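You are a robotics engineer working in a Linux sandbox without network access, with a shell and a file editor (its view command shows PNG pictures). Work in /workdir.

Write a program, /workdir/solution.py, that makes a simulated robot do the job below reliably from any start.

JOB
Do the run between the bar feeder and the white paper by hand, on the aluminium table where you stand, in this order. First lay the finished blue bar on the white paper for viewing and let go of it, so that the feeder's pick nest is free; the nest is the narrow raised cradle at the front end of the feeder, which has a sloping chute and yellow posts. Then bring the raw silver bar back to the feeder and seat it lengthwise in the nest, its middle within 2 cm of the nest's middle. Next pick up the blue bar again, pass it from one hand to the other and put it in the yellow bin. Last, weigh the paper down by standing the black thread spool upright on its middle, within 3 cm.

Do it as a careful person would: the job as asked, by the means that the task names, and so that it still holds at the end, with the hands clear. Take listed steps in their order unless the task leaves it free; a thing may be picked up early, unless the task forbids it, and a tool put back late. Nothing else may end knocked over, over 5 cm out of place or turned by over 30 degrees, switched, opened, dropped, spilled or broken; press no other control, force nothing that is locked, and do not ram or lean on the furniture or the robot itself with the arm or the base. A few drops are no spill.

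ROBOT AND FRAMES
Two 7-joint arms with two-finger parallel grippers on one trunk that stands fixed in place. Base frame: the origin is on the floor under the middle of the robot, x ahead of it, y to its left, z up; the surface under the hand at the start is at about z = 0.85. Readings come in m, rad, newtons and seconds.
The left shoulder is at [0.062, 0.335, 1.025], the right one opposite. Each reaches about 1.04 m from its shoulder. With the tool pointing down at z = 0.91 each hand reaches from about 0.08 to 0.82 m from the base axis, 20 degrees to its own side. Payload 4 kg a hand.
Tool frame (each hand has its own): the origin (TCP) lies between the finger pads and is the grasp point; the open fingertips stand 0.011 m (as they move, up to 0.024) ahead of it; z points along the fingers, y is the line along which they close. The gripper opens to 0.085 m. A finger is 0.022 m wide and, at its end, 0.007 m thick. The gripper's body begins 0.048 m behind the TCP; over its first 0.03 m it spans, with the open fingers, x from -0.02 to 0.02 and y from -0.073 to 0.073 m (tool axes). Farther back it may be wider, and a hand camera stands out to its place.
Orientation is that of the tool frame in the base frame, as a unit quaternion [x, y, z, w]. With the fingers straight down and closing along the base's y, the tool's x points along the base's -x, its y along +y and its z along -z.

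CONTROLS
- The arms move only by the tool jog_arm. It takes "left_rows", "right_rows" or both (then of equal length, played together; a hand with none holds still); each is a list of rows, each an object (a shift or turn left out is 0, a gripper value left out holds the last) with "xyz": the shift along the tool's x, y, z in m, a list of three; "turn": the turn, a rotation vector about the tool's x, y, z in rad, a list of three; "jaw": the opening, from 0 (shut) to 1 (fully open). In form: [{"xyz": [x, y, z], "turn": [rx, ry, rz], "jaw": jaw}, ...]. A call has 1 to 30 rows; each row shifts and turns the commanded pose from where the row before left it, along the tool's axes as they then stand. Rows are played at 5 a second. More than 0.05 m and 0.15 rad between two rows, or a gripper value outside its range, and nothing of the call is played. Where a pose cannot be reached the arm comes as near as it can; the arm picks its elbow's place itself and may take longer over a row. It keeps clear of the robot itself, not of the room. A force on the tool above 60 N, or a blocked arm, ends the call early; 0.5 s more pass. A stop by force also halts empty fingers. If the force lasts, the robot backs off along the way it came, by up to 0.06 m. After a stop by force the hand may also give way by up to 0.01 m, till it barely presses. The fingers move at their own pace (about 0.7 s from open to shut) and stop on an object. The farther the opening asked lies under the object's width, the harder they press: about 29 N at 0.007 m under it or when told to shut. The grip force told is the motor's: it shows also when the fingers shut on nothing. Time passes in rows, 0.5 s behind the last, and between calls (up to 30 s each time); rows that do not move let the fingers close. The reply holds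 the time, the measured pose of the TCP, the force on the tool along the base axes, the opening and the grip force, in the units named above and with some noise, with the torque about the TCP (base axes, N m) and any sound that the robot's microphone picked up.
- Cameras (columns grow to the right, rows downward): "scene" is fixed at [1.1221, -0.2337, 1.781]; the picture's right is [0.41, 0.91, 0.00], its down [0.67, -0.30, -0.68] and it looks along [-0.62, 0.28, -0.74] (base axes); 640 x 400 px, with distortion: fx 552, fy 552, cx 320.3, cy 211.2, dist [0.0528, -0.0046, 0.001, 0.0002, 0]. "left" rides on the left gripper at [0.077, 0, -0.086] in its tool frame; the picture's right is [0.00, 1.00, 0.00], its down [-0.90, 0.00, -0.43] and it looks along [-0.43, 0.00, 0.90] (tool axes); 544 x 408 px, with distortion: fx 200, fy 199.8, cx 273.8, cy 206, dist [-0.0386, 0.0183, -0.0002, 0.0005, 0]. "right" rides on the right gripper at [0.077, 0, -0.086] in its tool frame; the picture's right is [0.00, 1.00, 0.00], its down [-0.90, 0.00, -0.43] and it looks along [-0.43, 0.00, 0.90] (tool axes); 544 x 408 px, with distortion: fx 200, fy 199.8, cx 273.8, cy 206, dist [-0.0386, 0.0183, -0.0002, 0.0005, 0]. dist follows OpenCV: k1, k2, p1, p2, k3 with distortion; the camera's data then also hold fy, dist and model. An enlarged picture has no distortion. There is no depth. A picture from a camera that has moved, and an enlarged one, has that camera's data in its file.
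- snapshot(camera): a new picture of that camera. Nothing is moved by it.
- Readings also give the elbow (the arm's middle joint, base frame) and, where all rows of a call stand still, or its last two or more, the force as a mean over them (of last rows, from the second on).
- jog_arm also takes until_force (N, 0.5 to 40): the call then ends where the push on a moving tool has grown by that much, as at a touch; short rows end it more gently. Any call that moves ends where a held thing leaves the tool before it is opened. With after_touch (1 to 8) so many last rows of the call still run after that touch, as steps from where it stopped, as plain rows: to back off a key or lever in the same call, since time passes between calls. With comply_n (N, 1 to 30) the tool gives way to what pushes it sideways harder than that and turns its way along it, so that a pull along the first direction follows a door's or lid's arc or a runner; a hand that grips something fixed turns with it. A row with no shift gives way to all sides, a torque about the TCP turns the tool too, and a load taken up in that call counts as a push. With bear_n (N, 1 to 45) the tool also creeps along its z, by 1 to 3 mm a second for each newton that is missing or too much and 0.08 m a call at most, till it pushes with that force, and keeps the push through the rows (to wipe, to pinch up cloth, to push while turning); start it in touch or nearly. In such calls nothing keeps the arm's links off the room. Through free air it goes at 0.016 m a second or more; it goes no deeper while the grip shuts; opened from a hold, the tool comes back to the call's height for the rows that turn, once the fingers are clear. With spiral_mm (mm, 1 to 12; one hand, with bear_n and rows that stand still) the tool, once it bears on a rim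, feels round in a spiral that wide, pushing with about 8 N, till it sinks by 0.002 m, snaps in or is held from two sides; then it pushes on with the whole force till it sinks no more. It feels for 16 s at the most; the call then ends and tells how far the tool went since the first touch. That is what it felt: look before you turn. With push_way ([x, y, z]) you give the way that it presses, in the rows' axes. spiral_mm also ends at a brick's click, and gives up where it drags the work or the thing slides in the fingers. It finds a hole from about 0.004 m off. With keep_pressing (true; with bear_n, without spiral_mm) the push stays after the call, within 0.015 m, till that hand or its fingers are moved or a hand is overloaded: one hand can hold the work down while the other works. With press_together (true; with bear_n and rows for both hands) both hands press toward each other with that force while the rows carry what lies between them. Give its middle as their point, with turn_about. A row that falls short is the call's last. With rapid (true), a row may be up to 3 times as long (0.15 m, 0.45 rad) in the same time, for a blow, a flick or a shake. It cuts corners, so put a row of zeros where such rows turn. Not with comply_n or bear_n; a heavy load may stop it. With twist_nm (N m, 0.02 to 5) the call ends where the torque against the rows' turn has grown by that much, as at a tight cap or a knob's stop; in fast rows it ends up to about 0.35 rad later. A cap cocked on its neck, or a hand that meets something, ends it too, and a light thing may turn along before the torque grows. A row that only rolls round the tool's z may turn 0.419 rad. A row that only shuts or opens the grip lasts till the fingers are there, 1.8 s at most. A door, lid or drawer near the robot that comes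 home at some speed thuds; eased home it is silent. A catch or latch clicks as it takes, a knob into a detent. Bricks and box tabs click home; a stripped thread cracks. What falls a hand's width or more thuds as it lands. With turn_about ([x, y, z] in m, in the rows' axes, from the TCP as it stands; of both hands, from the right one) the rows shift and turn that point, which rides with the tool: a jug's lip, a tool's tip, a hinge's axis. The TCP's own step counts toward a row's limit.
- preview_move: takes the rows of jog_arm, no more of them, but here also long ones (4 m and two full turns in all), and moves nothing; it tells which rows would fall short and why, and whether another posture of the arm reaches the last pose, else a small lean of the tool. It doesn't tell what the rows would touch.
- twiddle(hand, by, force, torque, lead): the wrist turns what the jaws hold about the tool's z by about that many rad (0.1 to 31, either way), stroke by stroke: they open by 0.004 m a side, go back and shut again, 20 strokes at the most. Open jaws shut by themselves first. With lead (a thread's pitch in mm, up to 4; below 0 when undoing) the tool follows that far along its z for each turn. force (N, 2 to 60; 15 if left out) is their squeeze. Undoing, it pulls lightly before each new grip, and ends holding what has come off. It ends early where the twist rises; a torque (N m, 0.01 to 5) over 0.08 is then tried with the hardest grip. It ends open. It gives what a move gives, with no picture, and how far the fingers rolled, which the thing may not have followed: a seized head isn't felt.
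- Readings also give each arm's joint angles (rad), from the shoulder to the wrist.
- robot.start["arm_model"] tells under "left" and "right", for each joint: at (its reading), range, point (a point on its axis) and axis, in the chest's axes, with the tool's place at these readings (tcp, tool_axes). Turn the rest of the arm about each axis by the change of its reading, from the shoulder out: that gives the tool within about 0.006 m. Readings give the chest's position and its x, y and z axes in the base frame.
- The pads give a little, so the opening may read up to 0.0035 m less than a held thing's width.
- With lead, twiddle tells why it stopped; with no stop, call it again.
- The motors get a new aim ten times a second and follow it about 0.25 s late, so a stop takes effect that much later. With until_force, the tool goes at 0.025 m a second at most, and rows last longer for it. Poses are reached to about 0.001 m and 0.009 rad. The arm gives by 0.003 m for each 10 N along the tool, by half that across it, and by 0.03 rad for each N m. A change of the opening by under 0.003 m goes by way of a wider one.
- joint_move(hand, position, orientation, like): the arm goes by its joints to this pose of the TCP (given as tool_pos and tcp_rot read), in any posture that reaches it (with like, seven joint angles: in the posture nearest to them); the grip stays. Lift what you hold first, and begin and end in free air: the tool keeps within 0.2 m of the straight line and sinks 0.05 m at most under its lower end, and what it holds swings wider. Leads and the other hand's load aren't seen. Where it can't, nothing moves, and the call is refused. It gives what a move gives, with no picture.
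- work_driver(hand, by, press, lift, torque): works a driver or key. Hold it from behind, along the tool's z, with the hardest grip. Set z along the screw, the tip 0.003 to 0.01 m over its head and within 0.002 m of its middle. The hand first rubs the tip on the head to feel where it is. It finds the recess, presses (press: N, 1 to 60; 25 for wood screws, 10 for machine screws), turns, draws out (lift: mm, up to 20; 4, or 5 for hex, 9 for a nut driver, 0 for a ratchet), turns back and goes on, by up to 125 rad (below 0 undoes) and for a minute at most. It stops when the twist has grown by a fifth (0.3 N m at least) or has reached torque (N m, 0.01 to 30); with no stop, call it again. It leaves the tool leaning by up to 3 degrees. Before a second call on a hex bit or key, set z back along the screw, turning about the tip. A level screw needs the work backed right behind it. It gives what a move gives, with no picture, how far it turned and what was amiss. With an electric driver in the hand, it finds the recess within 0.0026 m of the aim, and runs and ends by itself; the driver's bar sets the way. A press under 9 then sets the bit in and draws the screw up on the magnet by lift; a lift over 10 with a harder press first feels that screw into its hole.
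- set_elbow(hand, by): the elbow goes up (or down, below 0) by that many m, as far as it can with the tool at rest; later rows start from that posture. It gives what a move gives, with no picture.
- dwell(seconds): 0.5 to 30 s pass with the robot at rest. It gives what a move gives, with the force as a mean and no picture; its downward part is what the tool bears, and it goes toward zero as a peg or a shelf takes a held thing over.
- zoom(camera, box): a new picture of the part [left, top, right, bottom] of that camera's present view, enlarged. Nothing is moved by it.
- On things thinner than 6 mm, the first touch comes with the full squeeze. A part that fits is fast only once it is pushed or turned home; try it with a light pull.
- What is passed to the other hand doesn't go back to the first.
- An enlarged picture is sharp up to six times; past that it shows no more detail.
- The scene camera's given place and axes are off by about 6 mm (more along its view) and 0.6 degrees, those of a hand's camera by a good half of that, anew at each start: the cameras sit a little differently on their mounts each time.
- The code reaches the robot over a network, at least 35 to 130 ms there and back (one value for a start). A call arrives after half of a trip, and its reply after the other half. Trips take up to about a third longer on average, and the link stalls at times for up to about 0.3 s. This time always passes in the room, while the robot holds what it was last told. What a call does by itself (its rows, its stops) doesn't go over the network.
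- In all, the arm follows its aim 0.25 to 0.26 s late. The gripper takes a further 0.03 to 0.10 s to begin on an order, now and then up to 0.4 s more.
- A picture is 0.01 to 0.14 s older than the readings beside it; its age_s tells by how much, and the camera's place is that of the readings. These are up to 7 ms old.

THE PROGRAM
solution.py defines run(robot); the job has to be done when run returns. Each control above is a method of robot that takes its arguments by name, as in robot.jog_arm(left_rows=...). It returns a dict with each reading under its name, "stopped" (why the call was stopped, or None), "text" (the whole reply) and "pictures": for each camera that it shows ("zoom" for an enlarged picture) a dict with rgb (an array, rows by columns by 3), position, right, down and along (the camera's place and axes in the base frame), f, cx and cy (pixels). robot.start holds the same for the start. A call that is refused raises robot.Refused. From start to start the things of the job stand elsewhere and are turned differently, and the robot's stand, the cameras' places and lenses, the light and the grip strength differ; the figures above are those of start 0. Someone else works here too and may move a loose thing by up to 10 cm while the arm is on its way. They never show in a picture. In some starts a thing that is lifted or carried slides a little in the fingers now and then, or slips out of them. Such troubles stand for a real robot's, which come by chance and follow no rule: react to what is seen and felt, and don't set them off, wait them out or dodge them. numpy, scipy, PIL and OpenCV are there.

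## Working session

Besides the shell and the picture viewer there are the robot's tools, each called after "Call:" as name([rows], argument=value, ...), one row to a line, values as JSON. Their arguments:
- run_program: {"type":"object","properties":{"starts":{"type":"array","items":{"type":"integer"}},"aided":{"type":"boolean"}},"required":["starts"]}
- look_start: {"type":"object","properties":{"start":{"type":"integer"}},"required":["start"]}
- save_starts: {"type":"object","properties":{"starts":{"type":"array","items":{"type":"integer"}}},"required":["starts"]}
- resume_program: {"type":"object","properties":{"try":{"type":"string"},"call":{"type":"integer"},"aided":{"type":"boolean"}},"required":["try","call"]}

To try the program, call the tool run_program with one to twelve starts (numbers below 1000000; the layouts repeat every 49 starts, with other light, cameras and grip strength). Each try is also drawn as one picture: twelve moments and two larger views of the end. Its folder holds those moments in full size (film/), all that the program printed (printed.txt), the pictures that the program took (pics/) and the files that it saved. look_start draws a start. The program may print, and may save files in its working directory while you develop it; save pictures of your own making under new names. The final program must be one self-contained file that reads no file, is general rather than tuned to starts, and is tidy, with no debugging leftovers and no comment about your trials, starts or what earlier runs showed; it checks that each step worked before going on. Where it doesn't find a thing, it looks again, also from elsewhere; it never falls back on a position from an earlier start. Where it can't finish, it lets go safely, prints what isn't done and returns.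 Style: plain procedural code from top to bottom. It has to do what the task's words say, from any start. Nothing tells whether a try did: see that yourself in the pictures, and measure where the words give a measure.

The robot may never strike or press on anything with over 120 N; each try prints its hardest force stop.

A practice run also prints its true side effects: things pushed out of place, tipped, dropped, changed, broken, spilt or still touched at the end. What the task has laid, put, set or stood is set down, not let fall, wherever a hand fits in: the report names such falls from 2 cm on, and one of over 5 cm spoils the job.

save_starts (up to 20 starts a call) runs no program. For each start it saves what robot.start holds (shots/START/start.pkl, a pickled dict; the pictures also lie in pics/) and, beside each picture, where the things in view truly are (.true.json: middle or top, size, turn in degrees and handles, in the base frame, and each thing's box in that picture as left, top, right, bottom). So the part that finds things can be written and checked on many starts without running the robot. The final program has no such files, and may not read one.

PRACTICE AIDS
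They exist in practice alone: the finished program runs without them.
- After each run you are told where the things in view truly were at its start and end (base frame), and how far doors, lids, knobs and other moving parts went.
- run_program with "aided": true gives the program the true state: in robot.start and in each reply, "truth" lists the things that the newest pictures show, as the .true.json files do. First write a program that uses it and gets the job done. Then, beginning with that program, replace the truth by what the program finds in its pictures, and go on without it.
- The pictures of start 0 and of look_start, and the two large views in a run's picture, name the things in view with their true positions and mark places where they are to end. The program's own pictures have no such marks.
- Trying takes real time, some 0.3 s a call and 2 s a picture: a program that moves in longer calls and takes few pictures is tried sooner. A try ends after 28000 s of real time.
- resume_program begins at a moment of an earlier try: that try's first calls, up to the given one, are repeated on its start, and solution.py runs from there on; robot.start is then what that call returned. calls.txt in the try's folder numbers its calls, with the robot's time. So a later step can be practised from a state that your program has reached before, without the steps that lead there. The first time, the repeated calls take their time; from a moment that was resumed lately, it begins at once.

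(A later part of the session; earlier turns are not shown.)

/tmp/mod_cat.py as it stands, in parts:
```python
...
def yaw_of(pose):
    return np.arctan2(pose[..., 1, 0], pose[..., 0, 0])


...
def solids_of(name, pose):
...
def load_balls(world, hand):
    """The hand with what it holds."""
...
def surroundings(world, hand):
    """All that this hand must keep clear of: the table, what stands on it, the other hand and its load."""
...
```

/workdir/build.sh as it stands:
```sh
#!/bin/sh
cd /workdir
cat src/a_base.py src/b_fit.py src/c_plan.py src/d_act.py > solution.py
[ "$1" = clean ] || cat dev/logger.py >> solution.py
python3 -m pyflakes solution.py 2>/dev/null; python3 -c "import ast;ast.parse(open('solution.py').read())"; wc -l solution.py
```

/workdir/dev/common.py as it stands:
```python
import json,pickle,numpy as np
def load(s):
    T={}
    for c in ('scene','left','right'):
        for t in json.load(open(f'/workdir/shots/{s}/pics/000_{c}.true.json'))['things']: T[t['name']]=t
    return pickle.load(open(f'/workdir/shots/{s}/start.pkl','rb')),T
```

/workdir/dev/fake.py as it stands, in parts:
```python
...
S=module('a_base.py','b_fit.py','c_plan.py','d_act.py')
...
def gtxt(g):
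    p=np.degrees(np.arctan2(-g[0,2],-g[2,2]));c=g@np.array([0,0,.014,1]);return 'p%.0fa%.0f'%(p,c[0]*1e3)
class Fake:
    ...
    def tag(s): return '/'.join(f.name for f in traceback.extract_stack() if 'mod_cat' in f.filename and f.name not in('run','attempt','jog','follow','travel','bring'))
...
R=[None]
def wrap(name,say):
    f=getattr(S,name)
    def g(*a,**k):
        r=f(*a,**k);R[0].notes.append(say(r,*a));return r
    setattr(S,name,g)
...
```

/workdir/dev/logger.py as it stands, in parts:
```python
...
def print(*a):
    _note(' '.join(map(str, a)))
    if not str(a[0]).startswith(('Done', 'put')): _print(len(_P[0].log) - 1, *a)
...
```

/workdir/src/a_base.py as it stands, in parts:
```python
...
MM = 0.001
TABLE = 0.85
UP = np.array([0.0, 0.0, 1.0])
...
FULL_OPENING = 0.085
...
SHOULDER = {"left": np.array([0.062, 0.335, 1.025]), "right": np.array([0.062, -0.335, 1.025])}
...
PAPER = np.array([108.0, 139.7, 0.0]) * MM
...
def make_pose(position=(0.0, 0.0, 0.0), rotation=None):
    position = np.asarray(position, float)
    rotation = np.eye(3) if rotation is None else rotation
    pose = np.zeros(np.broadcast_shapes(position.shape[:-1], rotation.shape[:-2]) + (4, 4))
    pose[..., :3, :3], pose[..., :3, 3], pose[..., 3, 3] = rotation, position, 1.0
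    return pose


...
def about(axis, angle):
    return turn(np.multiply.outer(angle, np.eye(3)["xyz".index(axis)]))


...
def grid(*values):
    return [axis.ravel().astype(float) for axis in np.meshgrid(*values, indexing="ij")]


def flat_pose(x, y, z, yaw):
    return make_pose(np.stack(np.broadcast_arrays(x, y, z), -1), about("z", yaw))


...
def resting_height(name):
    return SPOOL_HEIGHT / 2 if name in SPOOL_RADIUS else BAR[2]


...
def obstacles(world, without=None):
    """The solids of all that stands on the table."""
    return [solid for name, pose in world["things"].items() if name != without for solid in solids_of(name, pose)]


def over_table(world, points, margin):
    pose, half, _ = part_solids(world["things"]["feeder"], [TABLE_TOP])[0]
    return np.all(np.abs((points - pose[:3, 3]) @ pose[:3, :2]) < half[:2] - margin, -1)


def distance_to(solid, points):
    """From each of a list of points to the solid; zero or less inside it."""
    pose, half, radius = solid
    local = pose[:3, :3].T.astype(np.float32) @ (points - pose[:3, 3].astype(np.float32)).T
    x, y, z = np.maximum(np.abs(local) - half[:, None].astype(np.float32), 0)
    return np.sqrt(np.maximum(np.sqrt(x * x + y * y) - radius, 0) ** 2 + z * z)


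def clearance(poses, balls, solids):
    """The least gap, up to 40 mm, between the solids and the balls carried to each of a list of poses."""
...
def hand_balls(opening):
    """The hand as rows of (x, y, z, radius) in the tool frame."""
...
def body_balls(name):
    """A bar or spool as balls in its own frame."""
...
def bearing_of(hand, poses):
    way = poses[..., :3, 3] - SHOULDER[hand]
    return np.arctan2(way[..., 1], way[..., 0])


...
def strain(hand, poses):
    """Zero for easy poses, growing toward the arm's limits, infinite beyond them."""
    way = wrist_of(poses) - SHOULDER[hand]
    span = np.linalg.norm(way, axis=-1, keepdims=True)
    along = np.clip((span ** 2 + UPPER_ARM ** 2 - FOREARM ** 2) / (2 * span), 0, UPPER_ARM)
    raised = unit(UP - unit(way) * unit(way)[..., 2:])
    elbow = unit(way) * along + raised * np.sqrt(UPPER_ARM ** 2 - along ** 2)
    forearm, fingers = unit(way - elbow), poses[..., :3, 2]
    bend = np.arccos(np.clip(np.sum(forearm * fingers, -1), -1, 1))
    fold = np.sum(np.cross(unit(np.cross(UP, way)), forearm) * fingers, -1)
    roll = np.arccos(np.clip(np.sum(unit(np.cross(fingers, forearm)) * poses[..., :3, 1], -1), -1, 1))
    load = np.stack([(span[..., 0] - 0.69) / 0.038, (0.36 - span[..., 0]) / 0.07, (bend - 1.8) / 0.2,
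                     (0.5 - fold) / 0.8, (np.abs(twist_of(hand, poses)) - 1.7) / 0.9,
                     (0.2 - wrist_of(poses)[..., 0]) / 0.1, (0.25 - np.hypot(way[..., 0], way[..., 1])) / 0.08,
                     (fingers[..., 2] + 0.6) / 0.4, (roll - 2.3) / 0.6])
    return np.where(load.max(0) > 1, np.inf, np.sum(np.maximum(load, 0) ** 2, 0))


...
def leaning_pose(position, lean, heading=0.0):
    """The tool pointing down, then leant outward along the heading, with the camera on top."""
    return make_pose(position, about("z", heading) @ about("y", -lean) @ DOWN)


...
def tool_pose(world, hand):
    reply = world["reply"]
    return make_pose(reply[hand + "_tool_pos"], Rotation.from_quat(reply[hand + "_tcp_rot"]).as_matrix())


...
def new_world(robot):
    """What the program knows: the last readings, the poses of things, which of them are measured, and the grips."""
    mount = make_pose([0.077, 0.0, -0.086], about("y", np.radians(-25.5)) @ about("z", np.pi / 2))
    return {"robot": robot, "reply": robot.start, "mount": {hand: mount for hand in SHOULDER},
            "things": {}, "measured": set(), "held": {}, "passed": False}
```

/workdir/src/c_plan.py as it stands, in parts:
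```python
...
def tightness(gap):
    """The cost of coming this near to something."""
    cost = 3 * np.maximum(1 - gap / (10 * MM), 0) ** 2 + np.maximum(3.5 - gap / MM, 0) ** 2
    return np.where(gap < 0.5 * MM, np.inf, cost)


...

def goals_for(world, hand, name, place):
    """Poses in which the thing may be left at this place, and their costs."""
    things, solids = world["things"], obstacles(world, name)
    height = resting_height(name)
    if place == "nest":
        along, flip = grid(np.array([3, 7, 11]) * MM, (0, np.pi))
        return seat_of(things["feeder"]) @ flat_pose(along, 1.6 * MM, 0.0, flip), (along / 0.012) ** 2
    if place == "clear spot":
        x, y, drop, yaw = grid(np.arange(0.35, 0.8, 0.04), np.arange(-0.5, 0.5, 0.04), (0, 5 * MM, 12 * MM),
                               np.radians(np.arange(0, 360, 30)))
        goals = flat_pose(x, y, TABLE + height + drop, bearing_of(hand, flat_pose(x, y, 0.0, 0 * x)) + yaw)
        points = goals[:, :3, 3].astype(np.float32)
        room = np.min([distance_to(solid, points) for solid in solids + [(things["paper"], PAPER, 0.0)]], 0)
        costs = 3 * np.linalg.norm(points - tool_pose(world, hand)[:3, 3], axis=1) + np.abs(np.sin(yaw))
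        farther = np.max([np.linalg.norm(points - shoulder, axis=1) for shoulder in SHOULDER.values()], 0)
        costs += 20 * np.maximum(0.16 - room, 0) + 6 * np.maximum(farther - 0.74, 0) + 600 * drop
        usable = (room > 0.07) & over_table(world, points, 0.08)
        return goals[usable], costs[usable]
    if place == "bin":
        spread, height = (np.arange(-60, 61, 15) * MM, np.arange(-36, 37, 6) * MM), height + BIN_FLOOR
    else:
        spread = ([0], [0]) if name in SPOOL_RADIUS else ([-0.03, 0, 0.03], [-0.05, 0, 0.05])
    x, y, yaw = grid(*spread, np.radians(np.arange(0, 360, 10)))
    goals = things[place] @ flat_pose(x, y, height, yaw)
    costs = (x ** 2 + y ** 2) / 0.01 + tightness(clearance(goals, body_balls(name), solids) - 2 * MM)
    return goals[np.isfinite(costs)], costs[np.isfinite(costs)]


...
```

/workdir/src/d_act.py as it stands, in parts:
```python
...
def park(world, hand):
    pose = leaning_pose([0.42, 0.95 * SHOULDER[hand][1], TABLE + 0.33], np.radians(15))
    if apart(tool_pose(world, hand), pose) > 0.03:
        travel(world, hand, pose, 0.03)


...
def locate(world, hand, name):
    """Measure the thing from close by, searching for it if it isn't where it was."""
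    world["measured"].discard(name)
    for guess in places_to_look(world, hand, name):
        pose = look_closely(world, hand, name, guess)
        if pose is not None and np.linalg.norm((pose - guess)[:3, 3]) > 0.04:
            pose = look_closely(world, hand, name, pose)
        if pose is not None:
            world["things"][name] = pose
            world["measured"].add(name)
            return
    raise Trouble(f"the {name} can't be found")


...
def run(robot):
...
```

```bash
cd /workdir; python3 - <<'EOF'
def sub(f,a,b):
    s=open(f).read(); assert s.count(a)==1,(f,a,s.count(a)); open(f,'w').write(s.replace(a,b))
C='src/c_plan.py'
s=open(C).read()
a=s.index('        x, y, drop, yaw = grid(np.arange(0.35'); b=s.index('    if place == "bin":\n        spread')
s=s[:a]+'        return clear_spots(world, hand, name)\n'+s[b:]
s=s.replace('''def goals_for(world, hand, name, place):''','''def clear_spots(world, hand, name):
    """Poses on the bare table from which the thing can be taken again with any grip, and their costs."""
    picker, solids = "right" if name == "blue bar" and world["passed"] else "left", obstacles(world, name)
    points = np.column_stack(grid(np.arange(0.35, 0.85, 0.04), np.arange(-0.5, 0.5, 0.04), TABLE + resting_height(name)))
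    room = np.min([distance_to(solid, points) for solid in solids + [(world["things"]["paper"], PAPER, 0.0)]], 0)
    costs = 3 * np.linalg.norm(points - tool_pose(world, hand)[:3, 3], axis=1) + 20 * np.maximum(0.14 - room, 0)
    costs += sum(3.0 * (np.linalg.norm(points - used, axis=1) < 0.08) for used in world["spots"])
    bearings = bearing_of(picker, make_pose(points))
    for lean in np.radians([25, 45]):
        poses = leaning_pose(points + 0.02 * UP, lean, bearings)
        costs += np.minimum(strain(picker, poses) + tightness(clearance(poses, hand_balls(FULL_OPENING), solids) / 3), 5)
    usable = (room > 0.07) & over_table(world, points, 0.08)
    drop, yaw = grid((0, 5 * MM, 12 * MM), np.radians(np.arange(0, 360, 30)))
    goals = make_pose(points, about("z", bearings))[usable, None] @ flat_pose(0.0, 0.0, drop, yaw)
    return goals.reshape(-1, 4, 4), np.ravel(costs[usable, None] + 600 * drop + 2 * np.abs(np.sin(yaw)))


def goals_for(world, hand, name, place):''')
open(C,'w').write(s)
sub('src/a_base.py','''"held": {}, "passed": False}''','''"held": {}, "spots": [], "passed": False}''')
sub('src/a_base.py','''    """What the program knows: the last readings, the poses of things, which of them are measured, and the grips."""''','''    """What the program knows: readings, the poses of things, which are measured, grips, and spots used to regrip."""''')
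sub('src/d_act.py','''            world["measured"].add(name)
            return True
''','''            world["measured"].add(name)
            world["spots"] += [goal[:3, 3]] * (place == "clear spot")
            return True
''')
EOF
./build.sh; awk 'length>120{print FILENAME": "FNR}' src/*.py; cd dev; cat > t_far.py <<'EOF'
from fake import *
rng=np.random.default_rng(int(sys.argv[1]))
for k in eval(sys.argv[2]):
    r=R[0]=Fake(k);t=time.time()
    w={'things':dict(r.T)}
    for name in ('blue bar','raw bar'):
        while 1:
            c=r.T['feeder'][:3,3] if name=='blue bar' else r.T[name][:3,3]
            p=S.flat_pose(c[0]+rng.uniform(-.12,.1),c[1]+(rng.uniform(-.25,0) if name=='blue bar' else rng.uniform(-.08,.08)),.8625,rng.uniform(0,6.3))
            if S.clearance(p[None],S.body_balls(name),S.obstacles(w,name))[0]>0 and S.over_table(w,p[:3,3],.05): break
        r.T[name]=w['things'][name]=p
    S.run(r)
    print(k,'%.0fs c%d'%(time.time()-t,r.calls),[np.round(w['things'][n][:2,3],2) for n in S.BARS],' | '.join(r.notes)[:420],flush=True)
EOF
(OMP_NUM_THREADS=1 timeout 570 python3 fake.py '[3]' v > f1.txt 2>&1;OMP_NUM_THREADS=1 timeout 450 python3 t_far.py 1 '[5,1,10,3,37]' >> f1.txt 2>&1 ) & OMP_NUM_THREADS=1 timeout 560 python3 t_far.py 2 '[5,1,24,3,37,34,35]' > f2.txt 2>&1; sleep 5; cat f1.txt f2.txt
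```

```text
1687 solution.py
src/c_plan.py: 57
src/c_plan.py: 64
3 49s c53 q3 0.3 sw 16 blue>paper:p-30a-40 | raw >clear:p-15a16 | raw >clear:p-30a0 | TROUBLE: THERE IS NO CLEAR WAY FOR THE LEFT HAND. | TROUBLE: THERE IS NO CLEAR WAY FOR THE LEFT HAND. | TROUBLE: THERE IS NO CLEAR WAY FOR THE LEFT HAND. | TROUBLE: THERE IS NO CLEAR WAY FOR THE LEFT HAND. | TROUBLE: THERE IS NO CLEAR WAY FOR THE LEFT HAND. | TROUBLE: THERE IS NO CLEAR WAY FOR THE LEFT HAND. | TROUBLE: THERE IS NO CLEAR WAY FOR THE LEFT HAND. | TROUBLE: THERE IS NO CLEAR WAY FOR THE LEFT HAND. | TROUBLE: THERE IS NO CLEAR WAY FOR THE LEFT HAND. | TROUBLE: THERE IS NO CLEAR WAY FOR THE LEFT HAND. | TROUBLE: THERE IS
7 51s c85 q3 1.0 sw 45 blue>paper:p-7a0 | raw >nest:p-15a-8 | blue>other:p-7a-32 | HO p7a16 z[ 0.  -0.7 -0.7] | blac>paper:p-15a4
5 40s c85 [array([1.  , 0.01]), array([0.78, 0.01])] blue>paper:p-60a-8 | raw >nest:p-45a0 | blue>other:p-53a-32 | HO p-15a8 z[ 0.  -0.7 -0.7] | blac>paper:p-45a10
1 58s c112 [array([0.8 , 0.13]), array([0.53, 0.05])] blue>paper:p-38a0 | raw >clear:p-15a8 | raw >clear:p-30a0 | TROUBLE: THE RAW BAR HAS BEEN MOVED. | raw >clear:p-30a0 | raw >nest:p-45a0 | TROUBLE: THE RAW BAR HAS BEEN MOVED. | raw >nest:p-45a0 | blue>other:p-38a-32 | HO p-15a16 z[ 0.  -0.7 -0.7] | blac>paper:p-45a10
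10 46s c84 [array([ 0.89, -0.03]), array([0.56, 0.  ])] blue>paper:p-45a0 | raw >nest:p-45a0 | blue>other:p-38a-32 | HO p-15a16 z[ 0.  -0.7 -0.7] | blac>paper:p-45a10
3 77s c84 [array([0.85, 0.06]), array([0.71, 0.12])] blue>paper:p-38a0 | raw >nest:p-45a0 | blue>other:p-38a-32 | HO p-30a40 z[ 0.  -0.7 -0.7] | LIMIT j4 0.36 pass_blue_bar_to_bin/put | LIMIT j4 0.35 pass_blue_bar_to_bin/put | LIMIT j4 0.50 pass_blue_bar_to_bin/put/creep | LIMIT j4 0.52 pass_blue_bar_to_bin/put/creep | LIMIT j4 0.52 pass_blue_bar_to_bin/put/creep | LIMIT j4 0.52 pass_blue_bar_to_bin/put/let_go/set_opening | LIMIT j4 0.52 pass_blue_bar_to_bin/put/let_go
37 56s c85 [array([ 0.75, -0.02]), array([ 0.66, -0.  ])] blue>paper:p-30a0 | raw >nest:p-38a-8 | blue>other:p-22a-32 | HO p-0a0 z[ 0.  -0.7 -0.7] | blac>paper:p-30a7
5 53s c53 [array([0.85, 0.01]), array([0.62, 0.04])] blue>paper:p-45a-8 | raw >clear:p-15a0 | raw >clear:p-30a0 | TROUBLE: THERE IS NO CLEAR WAY FOR THE LEFT HAND. | TROUBLE: THERE IS NO CLEAR WAY FOR THE LEFT HAND. | TROUBLE: THERE IS NO CLEAR WAY FOR THE LEFT HAND. | TROUBLE: THERE IS NO CLEAR WAY FOR THE LEFT HAND. | TROUBLE: THERE IS NO CLEAR WAY FOR THE LEFT HAND. | TROUBLE: THERE IS NO CLEAR WAY FOR THE LEFT HAND. | TROUBLE: THERE IS NO CLEAR WAY FOR THE LEFT HAN
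1 46s c84 [array([ 0.83, -0.05]), array([0.6 , 0.02])] blue>paper:p-53a-8 | raw >nest:p-45a0 | blue>other:p-38a-32 | HO p-15a16 z[ 0.  -0.7 -0.7] | blac>paper:p-45a10
24 43s c86 [array([0.89, 0.3 ]), array([0.61, 0.22])] blue>paper:p-30a24 | raw >nest:p-38a-8 | blue>other:p-22a-32 | HO p-0a0 z[ 0.  -0.7 -0.7] | blac>paper:p-30a7
3 53s c84 [array([ 0.88, -0.02]), array([0.65, 0.02])] blue>paper:p-45a-8 | raw >nest:p-45a0 | blue>other:p-38a-32 | HO p-30a40 z[ 0.  -0.7 -0.7] | LIMIT j4 0.36 pass_blue_bar_to_bin/put | LIMIT j4 0.35 pass_blue_bar_to_bin/put | LIMIT j4 0.50 pass_blue_bar_to_bin/put/creep | LIMIT j4 0.52 pass_blue_bar_to_bin/put/creep | LIMIT j4 0.52 pass_blue_bar_to_bin/put/creep | LIMIT j4 0.52 pass_blue_bar_to_bin/put/let_go/set_opening | LIMIT j4 0.52 pass_blue_bar_to_bin/put/let_g
37 60s c85 [array([0.88, 0.1 ]), array([0.66, 0.07])] blue>paper:p-38a32 | raw >nest:p-30a-8 | blue>other:p-22a-32 | HO p-0a0 z[ 0.  -0.7 -0.7] | blac>paper:p-30a7
34 82s c103 [array([0.87, 0.06]), array([0.42, 0.  ])] OTHER blue>clear:p-60a-8 | blue>paper:p-30a0 | TROUBLE: THE BLUE BAR HAS BEEN MOVED. | blue>paper:p-30a0 | raw >nest:p-30a-8 | blue>other:p-22a-32 | HO p-0a0 z[ 0.  -0.7 -0.7] | blac>paper:p-30a7
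35 72s c84 [array([ 0.71, -0.  ]), array([0.52, 0.09])] blue>paper:p-22a0 | raw >nest:p-22a-8 | blue>other:p-22a-32 | HO p-0a0 z[ 0.  -0.7 -0.7] | blac>paper:p-22a5
```

```bash
cd /workdir/dev; OMP_NUM_THREADS=1 timeout 500 python3 - <<'EOF'
from fake import *
r=R[0]=Fake(3)
old=S.plan_route
def pr(w,h,g):
    try: return old(w,h,g)
    except S.Trouble:
        st=S.tool_pose(w,h);b=S.load_balls(w,h)
        print(r.tag(),st[:3,3],st[:3,2],g[:3,3],g[:3,2],{n:p[:3,3] for n,p in w['things'].items()},w['spots'])
        for n,p in w['things'].items():
            so=S.solids_of(n,p)
            print(n,S.clearance(np.array([st,g]),b,so)*1e3)
        print('table',S.clearance(np.array([st,g]),b,[S.TABLE_SOLID])*1e3,'other',S.clearance(np.array([st,g]),b,S.surroundings(w,h)[-4:])*1e3)
        raise SystemExit
S.plan_route=pr
op=S.plan_pick
def pp(w,h,n,p,s=False):
    x=op(w,h,n,p,s);print('plan',h,n,p,s,w['things'][n][:3,3],'yaw-bearing %.0f'%np.degrees(S.wrap(S.yaw_of(w['things'][n])-S.bearing_of(h,w['things'][n]))),x and ('%.2f'%x[0],gtxt(x[2])));return x
S.plan_pick=pp
try: S.run(r)
except SystemExit: pass
pts=np.array([[x,0.0,.87] for x in np.arange(.35,.9,.05)])
for lean in (15,25,35,45,53): print(lean,S.strain('left',S.leaning_pose(pts,np.radians(lean),S.bearing_of('left',S.make_pose(pts)))))
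EOF
```

```text
plan left blue bar paper False [0.86 0.14 0.86] yaw-bearing 0 ('1.41', 'p-30a-40')
plan left raw bar nest False [0.62 0.09 0.86] yaw-bearing 24 None
plan left raw bar clear spot False [0.62 0.09 0.86] yaw-bearing 24 ('1.56', 'p-15a16')
plan left raw bar nest False [ 0.55 -0.22  0.86] yaw-bearing 0 ('3.54', 'p-45a8')
plan left raw bar clear spot False [ 0.55 -0.22  0.86] yaw-bearing 0 ('1.09', 'p-30a0')
seat_raw_bar/put [ 0.55 -0.21  0.93] [ 0.33 -0.38 -0.87] [ 0.55 -0.33  0.93] [ 0.29 -0.41 -0.87] {'feeder': array([0.91, 0.19, 0.93]), 'bin': array([ 0.86, -0.49,  0.85]), 'black spool': array([0.59, 0.4 , 0.9 ]), 'white spool': array([0.57, 0.16, 0.9 ]), 'paper': array([ 0.82, -0.15,  0.85]), 'blue bar': array([ 0.79, -0.15,  0.86])} [array([ 0.55, -0.22,  0.86])]
feeder [40. 40.]
bin [40. 40.]
black spool [40. 40.]
white spool [40. 40.]
paper [40. 40.]
blue bar [40. 40.]
table [40. 40.] other [40.  -3.6]
15 [0.01 0.   0.   0.   0.   0.   0.   0.   0.07  inf  inf]
25 [0.36 0.18 0.13 0.08 0.04 0.01 0.   0.   0.   0.    inf]
35 [ inf  inf  inf  inf 0.36 0.25 0.16 0.08 0.02 0.   0.  ]
45 [ inf  inf  inf  inf  inf  inf  inf  inf 0.34 0.19 0.08]
53 [inf inf inf inf inf inf inf inf inf inf inf]
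```

```bash
cd /workdir; python3 - <<'EOF'
def sub(f,a,b):
    s=open(f).read(); assert s.count(a)==1,(f,a,s.count(a)); open(f,'w').write(s.replace(a,b))
A,C,D='src/a_base.py','src/c_plan.py','src/d_act.py'
sub(A,'(roll - 2.3) / 0.6])','(roll - 2.3) / 0.6 * (bend > 0.5)])')
sub(D,'''leaning_pose([0.42, 0.95 * SHOULDER[hand][1], TABLE + 0.33], np.radians(15))''','''leaning_pose([0.42, {"left": 0.32, "right": -0.45}[hand], TABLE + 0.33], np.radians(15))''')
sub(C,'''    points = np.column_stack(grid(np.arange(0.35, 0.85, 0.04), np.arange(-0.5, 0.5, 0.04), TABLE + resting_height(name)))
''','''    points = np.column_stack(grid(np.arange(0.35, 0.85, 0.04), np.arange(-0.26, 0.3, 0.04), resting_height(name)))
    points += TABLE * UP
''')
sub(C,'''        costs += np.minimum(strain(picker, poses) + tightness(clearance(poses, hand_balls(FULL_OPENING), solids) / 3), 5)
''','''        gaps = clearance(poses, hand_balls(FULL_OPENING), solids)
        costs += np.minimum(strain(picker, poses) + tightness(gaps / 3), 5)
''')
EOF
./build.sh; awk 'length>120{print FILENAME": "FNR}' src/*.py; cd dev; pkill -f t_far.py; pkill -f fake.py
OMP_NUM_THREADS=1 timeout 570 python3 fake.py '[3,34,39,1,13]' v > f1.txt 2>&1 & OMP_NUM_THREADS=1 timeout 560 python3 t_far.py 2 '[5,1,24,3,37,34]' > f2.txt 2>&1; wait; cut -c1-330 f1.txt f2.txt
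```

```text
1689 solution.py
3 67s c96 q3 1.0 sw 180 blue>paper:p-30a-40 | raw >clear:p-7a8 | raw >nest:p-45a0 | blue>other:p-38a-32 | HO p-30a40 z[ 0.  -0.7 -0.7] | LIMIT j4 0.36 pass_blue_bar_to_bin/put | LIMIT j4 0.36 pass_blue_bar_to_bin/put | LIMIT j4 0.50 pass_blue_bar_to_bin/put/creep | LIMIT j4 0.52 pass_blue_bar_to_bin/put/creep | LIMIT j4 0.52 pas
34 68s c84 q3 0.9 sw 48 blue>paper:p-30a0 | raw >nest:p-30a-8 | blue>other:p-22a-32 | HO p-0a0 z[ 0.  -0.7 -0.7] | blac>paper:p-30a7
39 57s c84 q3 0.7 sw 34 blue>paper:p-30a0 | raw >nest:p-22a-8 | blue>other:p-22a-32 | HO p-0a0 z[ 0.  -0.7 -0.7] | blac>paper:p-22a5
1 67s c84 q3 1.3 sw 57 blue>paper:p-53a-8 | raw >nest:p-45a0 | blue>other:p-45a-32 | HO p-15a16 z[ 0.  -0.7 -0.7] | blac>paper:p-45a10 | ELBOW19 clear_hands/park
13 67s c86 q3 1.0 sw 54 blue>paper:p-53a8 | raw >nest:p-15a-8 | blue>other:p-30a-32 | HO p-15a16 z[ 0.  -0.7 -0.7] | blac>paper:p-15a4
5 62s c96 [array([0.85, 0.01]), array([0.62, 0.04])] blue>paper:p-45a-8 | raw >clear:p-15a0 | raw >nest:p-45a0 | blue>other:p-38a-32 | HO p-22a24 z[ 0.  -0.7 -0.7] | blac>paper:p-45a10
1 75s c84 [array([ 0.83, -0.05]), array([0.6 , 0.02])] blue>paper:p-53a-8 | raw >nest:p-45a0 | blue>other:p-38a-32 | HO p-15a16 z[ 0.  -0.7 -0.7] | blac>paper:p-45a10
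24 65s c86 [array([0.89, 0.3 ]), array([0.61, 0.22])] blue>paper:p-30a24 | raw >nest:p-38a-8 | blue>other:p-22a-32 | HO p-0a0 z[ 0.  -0.7 -0.7] | blac>paper:p-30a7
3 71s c84 [array([ 0.88, -0.02]), array([0.65, 0.02])] blue>paper:p-45a-8 | raw >nest:p-45a0 | blue>other:p-38a-32 | HO p-30a40 z[ 0.  -0.7 -0.7] | LIMIT j4 0.36 pass_blue_bar_to_bin/put | LIMIT j4 0.36 pass_blue_bar_to_bin/put | LIMIT j4 0.50 pass_blue_bar_to_bin/put/creep | LIMIT j4 0.52 pass_blue_bar_to_bin/put/creep | LIMIT 
37 55s c85 [array([0.88, 0.1 ]), array([0.66, 0.07])] blue>paper:p-38a32 | raw >nest:p-30a-8 | blue>other:p-22a-32 | HO p-0a0 z[ 0.  -0.7 -0.7] | blac>paper:p-30a7
34 70s c103 [array([0.87, 0.06]), array([0.42, 0.  ])] OTHER blue>clear:p-60a-16 | blue>paper:p-22a-8 | TROUBLE: THE BLUE BAR HAS BEEN MOVED. | blue>paper:p-22a-8 | raw >nest:p-30a-8 | blue>other:p-22a-32 | HO p-0a0 z[ 0.  -0.7 -0.7] | blac>paper:p-30a7
```

Call:
run_program(starts=[28,29,30,31,33,34,36,37,38,39,3,5])

```text
start 28: the program ran to its end; ended at 1018 s after 369 calls; force stops 0; side effects: paper was pushed out of place; picture: runs/011_start28/film.png
truly, at the start (base frame, m): finished anodised bar middle [0.839, 0.203, 0.862], turned -104.0 degrees; sheet of paper middle [0.668, -0.048, 0.85]; raw aluminium bar middle [0.352, 0.089, 0.862], turned -90.0 degrees; bar feeder middle [0.968, 0.382, 0.981], turned -90.0 degrees; done bin top [0.594, -0.347, 0.854], turned 109.0 degrees; thread spool middle [0.545, 0.283, 0.895], turned -32.0 degrees; part-used thread spool middle [0.42, 0.255, 0.895], turned -90.0 degrees
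truly, at the end (base frame, m): finished anodised bar middle [0.596, -0.351, 0.866], turned 86.0 degrees; sheet of paper middle [0.713, -0.104, 0.85]; raw aluminium bar middle [0.768, 0.287, 0.926], turned -90.0 degrees; bar feeder middle [0.968, 0.382, 0.981], turned -90.0 degrees; done bin top [0.594, -0.347, 0.854], turned 109.0 degrees; thread spool middle [0.449, -0.425, 0.895], turned -36.0 degrees; part-used thread spool middle [0.42, 0.255, 0.895], turned -90.0 degrees; yellow parts bin middle [0.594, -0.347, 0.912], turned 109.0 degrees; computer plug middle [0.38, -0.7, 0.838], turned -90.0 degrees
truly, parts that move: feeder ram slides from 0 (shut) to 124 (open) mm: 0 at the start, 0 to 0 on the way, 0 at the end
42 Trouble: the blue bar has been moved.
109 Trouble: the blue bar slipped out of the left hand.
135 Trouble: the blue bar has slid in the fingers.
138 Trouble: the blue bar slipped out of the left hand.
176 Trouble: the blue bar slipped out of the right hand.
227 Trouble: the black spool slipped out of the left hand.
265 Trouble: the paper can't be found.
303 Trouble: the paper can't be found.
real 2914 s, calls 370, robot time 1018

start 29: the program ran to its end; ended at 465 s after 164 calls; force stops 0; side effects: none; picture: runs/011_start29/film.png
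truly, at the start (base frame, m): finished anodised bar middle [0.761, 0.187, 0.926], turned -90.0 degrees; sheet of paper middle [0.668, -0.148, 0.85]; raw aluminium bar middle [0.37, 0.009, 0.862], turned -90.0 degrees; bar feeder middle [0.968, 0.282, 0.981], turned -90.0 degrees; done bin top [0.478, -0.501, 0.854], turned -144.0 degrees; thread spool middle [0.504, 0.395, 0.895], turned -146.0 degrees; part-used thread spool middle [0.36, 0.13, 0.895], turned -90.0 degrees
truly, at the end (base frame, m): finished anodised bar middle [0.467, -0.509, 0.866], turned 52.0 degrees; sheet of paper middle [0.665, -0.147, 0.85]; raw aluminium bar middle [0.763, 0.187, 0.926], turned -90.0 degrees; bar feeder middle [0.968, 0.282, 0.981], turned -90.0 degrees; done bin top [0.478, -0.501, 0.854], turned -144.0 degrees; thread spool middle [0.674, -0.143, 0.895], turned 94.0 degrees; yellow parts bin middle [0.478, -0.501, 0.912], turned -144.0 degrees; part-used thread spool middle [0.36, 0.13, 0.895], turned -90.0 degrees
truly, parts that move: feeder ram slides from 0 (shut) to 124 (open) mm: 0 at the start, 0 to 0 on the way, 0 at the end; main switch turns from 0 (shut) to 90 (open) degrees: 90 at the start, 90 to 90 on the way, 90 at the end
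real 1471 s, calls 165, robot time 464

start 30: the program ran to its end; ended at 551 s after 185 calls; force stops 0; side effects: finished anodised bar was let fall 5 cm into its place; picture: runs/011_start30/film.png
truly, at the start (base frame, m): finished anodised bar middle [0.761, 0.187, 0.926], turned -90.0 degrees; sheet of paper middle [0.668, -0.148, 0.85]; raw aluminium bar middle [0.508, 0.119, 0.862], turned -90.0 degrees; bar feeder middle [0.968, 0.282, 0.981], turned -90.0 degrees; done bin top [0.578, -0.461, 0.854], turned -40.0 degrees; thread spool middle [0.518, 0.296, 0.895], turned -114.0 degrees; part-used thread spool middle [0.369, 0.13, 0.895], turned -90.0 degrees
truly, at the end (base frame, m): finished anodised bar middle [0.583, -0.466, 0.866], turned -170.0 degrees; sheet of paper middle [0.668, -0.148, 0.85]; raw aluminium bar middle [0.768, 0.187, 0.926], turned -90.0 degrees; bar feeder middle [0.968, 0.282, 0.981], turned -90.0 degrees; done bin top [0.578, -0.461, 0.854], turned -40.0 degrees; thread spool middle [0.668, -0.148, 0.895], turned 99.0 degrees; yellow parts bin middle [0.578, -0.461, 0.912], turned -40.0 degrees; part-used thread spool middle [0.369, 0.13, 0.895], turned -90.0 degrees
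truly, parts that move: feeder ram slides from 0 (shut) to 124 (open) mm: 0 at the start, 0 to 0 on the way, 0 at the end; main switch turns from 0 (shut) to 90 (open) degrees: 90 at the start, 90 to 90 on the way, 90 at the end
107 Trouble: the blue bar slipped out of the right hand.
127 Trouble: the blue bar slipped out of the right hand.
real 1714 s, calls 186, robot time 551

start 31: the program ran to its end; ended at 501 s after 168 calls; force stops 0; side effects: none; picture: runs/011_start31/film.png
truly, at the start (base frame, m): finished anodised bar middle [0.646, 0.109, 0.862], turned -64.0 degrees; sheet of paper middle [0.668, -0.148, 0.85]; raw aluminium bar middle [0.542, 0.056, 0.862], turned -90.0 degrees; bar feeder middle [0.968, 0.282, 0.981], turned -90.0 degrees; done bin top [0.41, -0.39, 0.854], turned 170.0 degrees; thread spool middle [0.525, 0.169, 0.895], turned 121.0 degrees; part-used thread spool middle [0.373, 0.13, 0.895], turned -90.0 degrees; yellow parts bin middle [0.41, -0.39, 0.912], turned 170.0 degrees
truly, at the end (base frame, m): finished anodised bar middle [0.414, -0.388, 0.866], turned -63.0 degrees; sheet of paper middle [0.667, -0.149, 0.85]; raw aluminium bar middle [0.768, 0.187, 0.926], turned -90.0 degrees; bar feeder middle [0.968, 0.282, 0.981], turned -90.0 degrees; done bin top [0.41, -0.39, 0.854], turned 170.0 degrees; thread spool middle [0.669, -0.148, 0.895], turned -13.0 degrees; yellow parts bin middle [0.41, -0.39, 0.912], turned 170.0 degrees; part-used thread spool middle [0.373, 0.13, 0.895], turned -90.0 degrees
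truly, parts that move: feeder ram slides from 0 (shut) to 124 (open) mm: 0 at the start, 0 to 0 on the way, 0 at the end; main switch turns from 0 (shut) to 90 (open) degrees: 90 at the start, 90 to 90 on the way, 90 at the end
48 Trouble: the blue bar slipped out of the left hand.
112 Trouble: the blue bar has slid in the fingers.
real 1601 s, calls 169, robot time 501

start 33: the program ran to its end; ended at 418 s after 143 calls; force stops 0; side effects: none; picture: runs/011_start33/film.png
truly, at the start (base frame, m): finished anodised bar middle [0.807, 0.242, 0.862], turned 130.0 degrees; sheet of paper middle [0.668, 0.002, 0.85]; raw aluminium bar middle [0.444, 0.239, 0.862], turned -90.0 degrees; bar feeder middle [0.968, 0.432, 0.981], turned -90.0 degrees; done bin top [0.569, -0.383, 0.854], turned -170.0 degrees; thread spool middle [0.456, 0.322, 0.895], turned -155.0 degrees; part-used thread spool middle [0.344, 0.28, 0.895], turned -90.0 degrees
truly, at the end (base frame, m): finished anodised bar middle [0.568, -0.382, 0.866], turned 131.0 degrees; sheet of paper middle [0.668, 0.002, 0.85]; raw aluminium bar middle [0.765, 0.337, 0.926], turned -90.0 degrees; bar feeder middle [0.968, 0.432, 0.981], turned -90.0 degrees; done bin top [0.569, -0.383, 0.854], turned -170.0 degrees; thread spool middle [0.668, 0.003, 0.895], turned 114.0 degrees; part-used thread spool middle [0.344, 0.28, 0.895], turned -90.0 degrees; yellow parts bin middle [0.569, -0.383, 0.912], turned -170.0 degrees; computer plug middle [0.38, -0.65, 0.838], turned -90.0 degrees; power lead middle [0.586, -0.651, 0.836]; desk computer middle [0.772, -0.675, 1.074], turned -90.0 degrees
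truly, parts that move: feeder ram slides from 0 (shut) to 124 (open) mm: 0 at the start, 0 to 0 on the way, 0 at the end
real 1347 s, calls 144, robot time 418

start 34: the program ran to its end; ended at 419 s after 154 calls; force stops 0; side effects: none; picture: runs/011_start34/film.png
truly, at the start (base frame, m): finished anodised bar middle [0.811, 0.187, 0.926], turned -90.0 degrees; sheet of paper middle [0.718, -0.148, 0.85]; raw aluminium bar middle [0.47, -0.001, 0.862], turned -90.0 degrees; bar feeder middle [1.018, 0.282, 0.981], turned -90.0 degrees; done bin top [0.479, -0.525, 0.854], turned -47.0 degrees; thread spool middle [0.552, 0.173, 0.895], turned -100.0 degrees; part-used thread spool middle [0.405, 0.13, 0.895], turned -90.0 degrees
truly, at the end (base frame, m): finished anodised bar middle [0.479, -0.525, 0.866], turned 73.0 degrees; sheet of paper middle [0.718, -0.148, 0.85]; raw aluminium bar middle [0.815, 0.187, 0.926], turned -90.0 degrees; bar feeder middle [1.018, 0.282, 0.981], turned -90.0 degrees; done bin top [0.479, -0.525, 0.854], turned -47.0 degrees; thread spool middle [0.717, -0.148, 0.895], turned 164.0 degrees; yellow parts bin middle [0.479, -0.525, 0.912], turned -47.0 degrees; part-used thread spool middle [0.405, 0.13, 0.895], turned -90.0 degrees
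truly, parts that move: feeder ram slides from 0 (shut) to 124 (open) mm: 0 at the start, 0 to 0 on the way, 0 at the end; main switch turns from 0 (shut) to 90 (open) degrees: 90 at the start, 90 to 90 on the way, 90 at the end
real 1407 s, calls 155, robot time 419

start 36: the program ran to its end; ended at 879 s after 313 calls; force stops 0; side effects: none; picture: runs/011_start36/film.png
truly, at the start (base frame, m): finished anodised bar middle [0.649, 0.374, 0.862], turned -92.0 degrees; sheet of paper middle [0.568, 0.102, 0.85]; raw aluminium bar middle [0.378, 0.215, 0.862], turned -90.0 degrees; bar feeder middle [0.868, 0.532, 0.981], turned -90.0 degrees; done bin top [0.441, -0.214, 0.854], turned 57.0 degrees; thread spool middle [0.447, 0.446, 0.895], turned -27.0 degrees; part-used thread spool middle [0.296, 0.38, 0.895], turned -90.0 degrees; yellow parts bin middle [0.441, -0.214, 0.912], turned 57.0 degrees
truly, at the end (base frame, m): finished anodised bar middle [0.442, -0.213, 0.866], turned -82.0 degrees; sheet of paper middle [0.567, 0.109, 0.85]; raw aluminium bar middle [0.67, 0.437, 0.926], turned 90.0 degrees; bar feeder middle [0.868, 0.532, 0.981], turned -90.0 degrees; done bin top [0.441, -0.214, 0.854], turned 57.0 degrees; thread spool middle [0.571, 0.114, 0.895], turned -69.0 degrees; desk computer middle [0.673, -0.575, 1.074], turned -90.0 degrees; part-used thread spool middle [0.296, 0.38, 0.895], turned -90.0 degrees; power lead middle [0.486, -0.551, 0.836]; yellow parts bin middle [0.441, -0.214, 0.912], turned 57.0 degrees; computer plug middle [0.28, -0.55, 0.838], turned -90.0 degrees; keyboard lead middle [0.524, -0.603, 0.82]
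truly, parts that move: feeder ram slides from 0 (shut) to 124 (open) mm: 0 at the start, 0 to 0 on the way, 0 at the end
25 Trouble: there is no clear way for the right hand.
50 Trouble: there is no clear way for the right hand.
108 Trouble: the blue bar slipped out of the left hand.
158 Trouble: the raw bar slipped out of the left hand.
188 Trouble: the raw bar has been moved.
198 Trouble: the raw bar slipped out of the left hand.
239 Trouble: the blue bar slipped out of the left hand.
real 2581 s, calls 314, robot time 879

start 37: the program ran to its end; ended at 389 s after 144 calls; force stops 0; side effects: none; picture: runs/011_start37/film.png
truly, at the start (base frame, m): finished anodised bar middle [0.81, 0.068, 0.862], turned -52.0 degrees; sheet of paper middle [0.718, -0.148, 0.85]; raw aluminium bar middle [0.668, 0.058, 0.862], turned -90.0 degrees; bar feeder middle [1.018, 0.282, 0.981], turned -90.0 degrees; done bin top [0.626, -0.402, 0.854], turned -109.0 degrees; thread spool middle [0.656, 0.371, 0.895], turned -121.0 degrees; part-used thread spool middle [0.47, 0.155, 0.895], turned -90.0 degrees
truly, at the end (base frame, m): finished anodised bar middle [0.626, -0.401, 0.866], turned 41.0 degrees; sheet of paper middle [0.718, -0.147, 0.85]; raw aluminium bar middle [0.817, 0.187, 0.926], turned -90.0 degrees; bar feeder middle [1.018, 0.282, 0.981], turned -90.0 degrees; done bin top [0.626, -0.402, 0.854], turned -109.0 degrees; thread spool middle [0.718, -0.148, 0.895], turned 114.0 degrees; part-used thread spool middle [0.47, 0.155, 0.895], turned -90.0 degrees; yellow parts bin middle [0.626, -0.402, 0.912], turned -109.0 degrees
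truly, parts that move: feeder ram slides from 0 (shut) to 124 (open) mm: 0 at the start, 0 to 0 on the way, 0 at the end; main switch turns from 0 (shut) to 90 (open) degrees: 90 at the start, 90 to 90 on the way, 90 at the end
real 1255 s, calls 145, robot time 388

start 38: the program ran to its end; ended at 569 s after 192 calls; force stops 0; side effects: none; picture: runs/011_start38/film.png
truly, at the start (base frame, m): finished anodised bar middle [0.761, 0.287, 0.926], turned -90.0 degrees; sheet of paper middle [0.668, -0.048, 0.85]; raw aluminium bar middle [0.414, 0.105, 0.862], turned -90.0 degrees; bar feeder middle [0.968, 0.382, 0.981], turned -90.0 degrees; done bin top [0.414, -0.377, 0.854], turned -133.0 degrees; thread spool middle [0.525, 0.282, 0.895], turned -60.0 degrees; part-used thread spool middle [0.356, 0.23, 0.895], turned -90.0 degrees; yellow parts bin middle [0.414, -0.377, 0.912], turned -133.0 degrees
truly, at the end (base frame, m): finished anodised bar middle [0.414, -0.375, 0.866], turned 87.0 degrees; sheet of paper middle [0.667, -0.049, 0.85]; raw aluminium bar middle [0.768, 0.287, 0.926], turned -90.0 degrees; bar feeder middle [0.968, 0.382, 0.981], turned -90.0 degrees; done bin top [0.414, -0.377, 0.854], turned -133.0 degrees; thread spool middle [0.669, -0.047, 0.895], turned -14.0 degrees; yellow parts bin middle [0.414, -0.377, 0.912], turned -133.0 degrees; part-used thread spool middle [0.356, 0.23, 0.895], turned -90.0 degrees; computer plug middle [0.38, -0.7, 0.838], turned -90.0 degrees
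truly, parts that move: feeder ram slides from 0 (shut) to 124 (open) mm: 0 at the start, 0 to 0 on the way, 0 at the end; main switch turns from 0 (shut) to 90 (open) degrees: 90 at the start, 90 to 90 on the way, 90 at the end
124 Trouble: the blue bar slipped out of the right hand.
161 Trouble: the black spool has been moved.
real 1695 s, calls 193, robot time 569

start 39: the program ran to its end; ended at 703 s after 250 calls; force stops 0; side effects: none; picture: runs/011_start39/film.png
truly, at the start (base frame, m): finished anodised bar middle [0.835, 0.142, 0.862], turned 116.0 degrees; sheet of paper middle [0.718, -0.098, 0.85]; raw aluminium bar middle [0.434, 0.07, 0.862], turned -90.0 degrees; bar feeder middle [1.018, 0.332, 0.981], turned -90.0 degrees; done bin top [0.511, -0.441, 0.854], turned 163.0 degrees; thread spool middle [0.595, 0.214, 0.895], turned 32.0 degrees; part-used thread spool middle [0.379, 0.18, 0.895], turned -90.0 degrees
truly, at the end (base frame, m): finished anodised bar middle [0.509, -0.441, 0.866], turned 19.0 degrees; sheet of paper middle [0.705, -0.11, 0.85]; raw aluminium bar middle [0.816, 0.237, 0.926], turned 90.0 degrees; bar feeder middle [1.018, 0.332, 0.981], turned -90.0 degrees; done bin top [0.511, -0.441, 0.854], turned 163.0 degrees; thread spool middle [0.7, -0.11, 0.895], turned -39.0 degrees; yellow parts bin middle [0.511, -0.441, 0.912], turned 163.0 degrees; part-used thread spool middle [0.379, 0.18, 0.895], turned -90.0 degrees
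truly, parts that move: feeder ram slides from 0 (shut) to 124 (open) mm: 0 at the start, 0 to 0 on the way, 0 at the end; main switch turns from 0 (shut) to 90 (open) degrees: 90 at the start, 90 to 90 on the way, 90 at the end
70 Trouble: the raw bar slipped out of the left hand.
120 Trouble: the raw bar slipped out of the left hand.
214 Trouble: the black spool slipped out of the left hand.
real 2132 s, calls 251, robot time 703

start 3: the program ran to its end; ended at 689 s after 253 calls; force stops 0; side effects: none; picture: runs/011_start3/film.png
truly, at the start (base frame, m): finished anodised bar middle [0.859, 0.141, 0.862], turned 77.0 degrees; sheet of paper middle [0.818, -0.148, 0.85]; raw aluminium bar middle [0.619, 0.085, 0.862], turned -90.0 degrees; bar feeder middle [1.118, 0.282, 0.981], turned -90.0 degrees; done bin top [0.862, -0.489, 0.854], turned 168.0 degrees; thread spool middle [0.589, 0.397, 0.895], turned 10.0 degrees; part-used thread spool middle [0.57, 0.162, 0.895], turned -90.0 degrees
truly, at the end (base frame, m): finished anodised bar middle [0.877, -0.463, 0.866], turned -165.0 degrees; sheet of paper middle [0.82, -0.147, 0.85]; raw aluminium bar middle [0.915, 0.187, 0.926], turned -90.0 degrees; bar feeder middle [1.118, 0.282, 0.981], turned -90.0 degrees; done bin top [0.861, -0.489, 0.854], turned 168.0 degrees; thread spool middle [0.819, -0.145, 0.895], turned -106.0 degrees; part-used thread spool middle [0.57, 0.162, 0.895], turned -90.0 degrees; main switch middle [0.37, 0.33, 0.748], turned to 90.0 degrees (shut 0.0, open 90.0)
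truly, parts that move: feeder ram slides from 0 (shut) to 124 (open) mm: 0 at the start, 0 to 0 on the way, 0 at the end; main switch turns from 0 (shut) to 90 (open) degrees: 90 at the start, 90 to 90 on the way, 90 at the end
65 Trouble: the raw bar has been moved.
178 Trouble: the blue bar can't be brought to the bin.
193 Trouble: the right arm can't get there.
198 Trouble: the right arm can't get there.
203 Trouble: the right arm can't get there.
208 Trouble: the right arm can't get there.
real 2109 s, calls 254, robot time 689

start 5: the program ran to its end; ended at 688 s after 234 calls; force stops 0; side effects: none; picture: runs/011_start5/film.png
truly, at the start (base frame, m): finished anodised bar middle [0.889, 0.033, 0.862], turned 107.0 degrees; sheet of paper middle [0.818, -0.148, 0.85]; raw aluminium bar middle [0.715, 0.026, 0.862], turned -90.0 degrees; bar feeder middle [1.118, 0.282, 0.981], turned -90.0 degrees; done bin top [0.846, -0.443, 0.854], turned -66.0 degrees; thread spool middle [0.758, 0.409, 0.895], turned 89.0 degrees; part-used thread spool middle [0.593, 0.13, 0.895], turned -90.0 degrees
truly, at the end (base frame, m): finished anodised bar middle [0.819, -0.461, 0.866], turned -116.0 degrees; sheet of paper middle [0.808, -0.149, 0.85]; raw aluminium bar middle [0.915, 0.187, 0.926], turned -90.0 degrees; bar feeder middle [1.118, 0.282, 0.981], turned -90.0 degrees; done bin top [0.846, -0.443, 0.854], turned -66.0 degrees; thread spool middle [0.809, -0.15, 0.895], turned -8.0 degrees; part-used thread spool middle [0.593, 0.13, 0.895], turned -90.0 degrees; main switch middle [0.37, 0.33, 0.748], turned to 90.0 degrees (shut 0.0, open 90.0)
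truly, parts that move: feeder ram slides from 0 (shut) to 124 (open) mm: 0 at the start, 0 to 0 on the way, 0 at the end; main switch turns from 0 (shut) to 90 (open) degrees: 90 at the start, 90 to 90 on the way, 90 at the end
68 Trouble: the raw bar slipped out of the left hand.
85 Trouble: the raw bar has been moved.
125 Trouble: the raw bar slipped out of the left hand.
132 Trouble: the raw bar has been moved.
173 Trouble: the blue bar slipped out of the right hand.
real 2096 s, calls 235, robot time 688
```

```bash
cd /workdir; awk '$1>=205' runs/011_start28/events.txt | cut -c1-150 | head -60; echo; awk '$1>=95' runs/011_start30/events.txt | cut -c1-150
```

```text
208 STOP row 7 (right hand) touch
208 put blue bar bin True 1.6 [0.3, 0.5, -1.2]
211 measure blue bar x1 [ 0.597 -0.351  0.866] sc 0.63
212 Done: pass the blue bar to the other hand and put it in the bin.
214 measure paper x1 [ 0.67  -0.051  0.85 ] sc 0.54
218 measure black spool x2 [0.545 0.283 0.895] sc 0.54
218 pick black spool by left for paper: p-15 a3.6 h-1.5 op 85 in [0. 0. 1.] out [0. 0. 1.]
221 measure black spool x1 [0.545 0.282 0.895] sc 0.54
227 Trouble: the black spool slipped out of the left hand.
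229 measure paper x1 None sc 0.06
233 measure paper x1 None sc 0.25
235 measure paper x1 None sc 0.07
241 measure paper x1 None sc 0.17
243 measure paper x1 None sc 0.10
245 measure paper x1 None sc 0.09
251 measure paper x1 None sc 0.18
253 measure paper x1 None sc 0.11
265 measure paper x1 None sc 0.25
265 Trouble: the paper can't be found.
267 measure paper x1 None sc 0.07
271 measure paper x1 None sc 0.25
273 measure paper x1 None sc 0.08
279 measure paper x1 None sc 0.18
281 measure paper x1 None sc 0.13
283 measure paper x1 None sc 0.12
289 measure paper x1 None sc 0.19
291 measure paper x1 None sc 0.12
303 measure paper x1 None sc 0.25
303 Trouble: the paper can't be found.
305 measure paper x1 None sc 0.07
309 measure paper x1 None sc 0.25
311 measure paper x1 None sc 0.08
317 measure paper x1 None sc 0.19
319 measure paper x1 None sc 0.12
321 measure paper x1 None sc 0.11
327 measure paper x1 None sc 0.18
329 measure paper x1 None sc 0.12
341 measure paper x1 None sc 0.25
343 measure paper x1 [ 0.449 -0.425  0.85 ] sc 0.32
347 measure black spool x2 [ 0.673 -0.048  0.895] sc 0.32
347 pick black spool by left for paper: p-53 a7.1 h6.5 op 85 in [0. 0. 1.] out [0. 0. 1.]
351 measure black spool x1 [ 0.673 -0.048  0.895] sc 0.32
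363 STOP row 10 (left hand) touch
363 put black spool paper True -0.2 [0.5, -0.4, 0.1]
366 measure black spool x1 [ 0.449 -0.425  0.895] sc 0.32
368 measure paper x1 [ 0.449 -0.426  0.85 ] sc 0.31
368 Done: stand the black spool on the paper.

96 in hand blue bar [ 0.536 -0.032  0.951] sc 0.55 moved [-0. -0.] -0 deg
106 STOP row 17 (right hand): the held thing left the tool
107 Trouble: the blue bar slipped out of the right hand.
113 measure blue bar x3 [ 0.591 -0.45   0.862] sc 0.38
113 pick blue bar by right for bin: p-15 a8.0 h4.5 op 41 in [0. 0. 1.] out [0. 0. 1.]
118 measure blue bar x1 [ 0.589 -0.45   0.862] sc 0.47
125 in hand blue bar [ 0.588 -0.453  0.912] sc 0.56 moved [2. 4.] 0 deg
126 STOP row 5 (right hand): the held thing left the tool
127 Trouble: the blue bar slipped out of the right hand.
133 measure blue bar x3 [ 0.578 -0.471  0.867] sc 0.53
133 pick blue bar by right for bin: p-15 a8.0 h4.5 op 52 in [-0.  0.  1.] out [-0.  0.  1.]
138 measure blue bar x1 [ 0.579 -0.47   0.867] sc 0.63
143 in hand blue bar [ 0.58  -0.469  0.911] sc 0.57 moved [-1. -1.] 0 deg
145 in hand blue bar [ 0.582 -0.466  1.003] sc 0.54 moved [-0. -1.] 0 deg
146 measure bin x1 [ 0.577 -0.461  0.85 ] sc 0.55
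152 STOP row 10 (right hand) touch
152 put blue bar bin True 0.0 [0.3, 0.1, -1.2]
155 measure blue bar x1 [ 0.582 -0.467  0.866] sc 0.66
156 Done: pass the blue bar to the other hand and put it in the bin.
158 measure paper x1 [ 0.667 -0.147  0.85 ] sc 0.60
162 measure black spool x2 [0.517 0.296 0.895] sc 0.60
162 pick black spool by left for paper: p-22 a5.4 h-0.9 op 85 in [0. 0. 1.] out [0. 0. 1.]
166 measure black spool x1 [0.518 0.295 0.895] sc 0.60
179 STOP row 6 (left hand) touch
179 put black spool paper True 2.7 [0.0, -0.4, 1.0]
182 measure black spool x1 [ 0.668 -0.148  0.895] sc 0.60
184 measure paper x1 [ 0.668 -0.146  0.85 ] sc 0.60
184 Done: stand the black spool on the paper.
```

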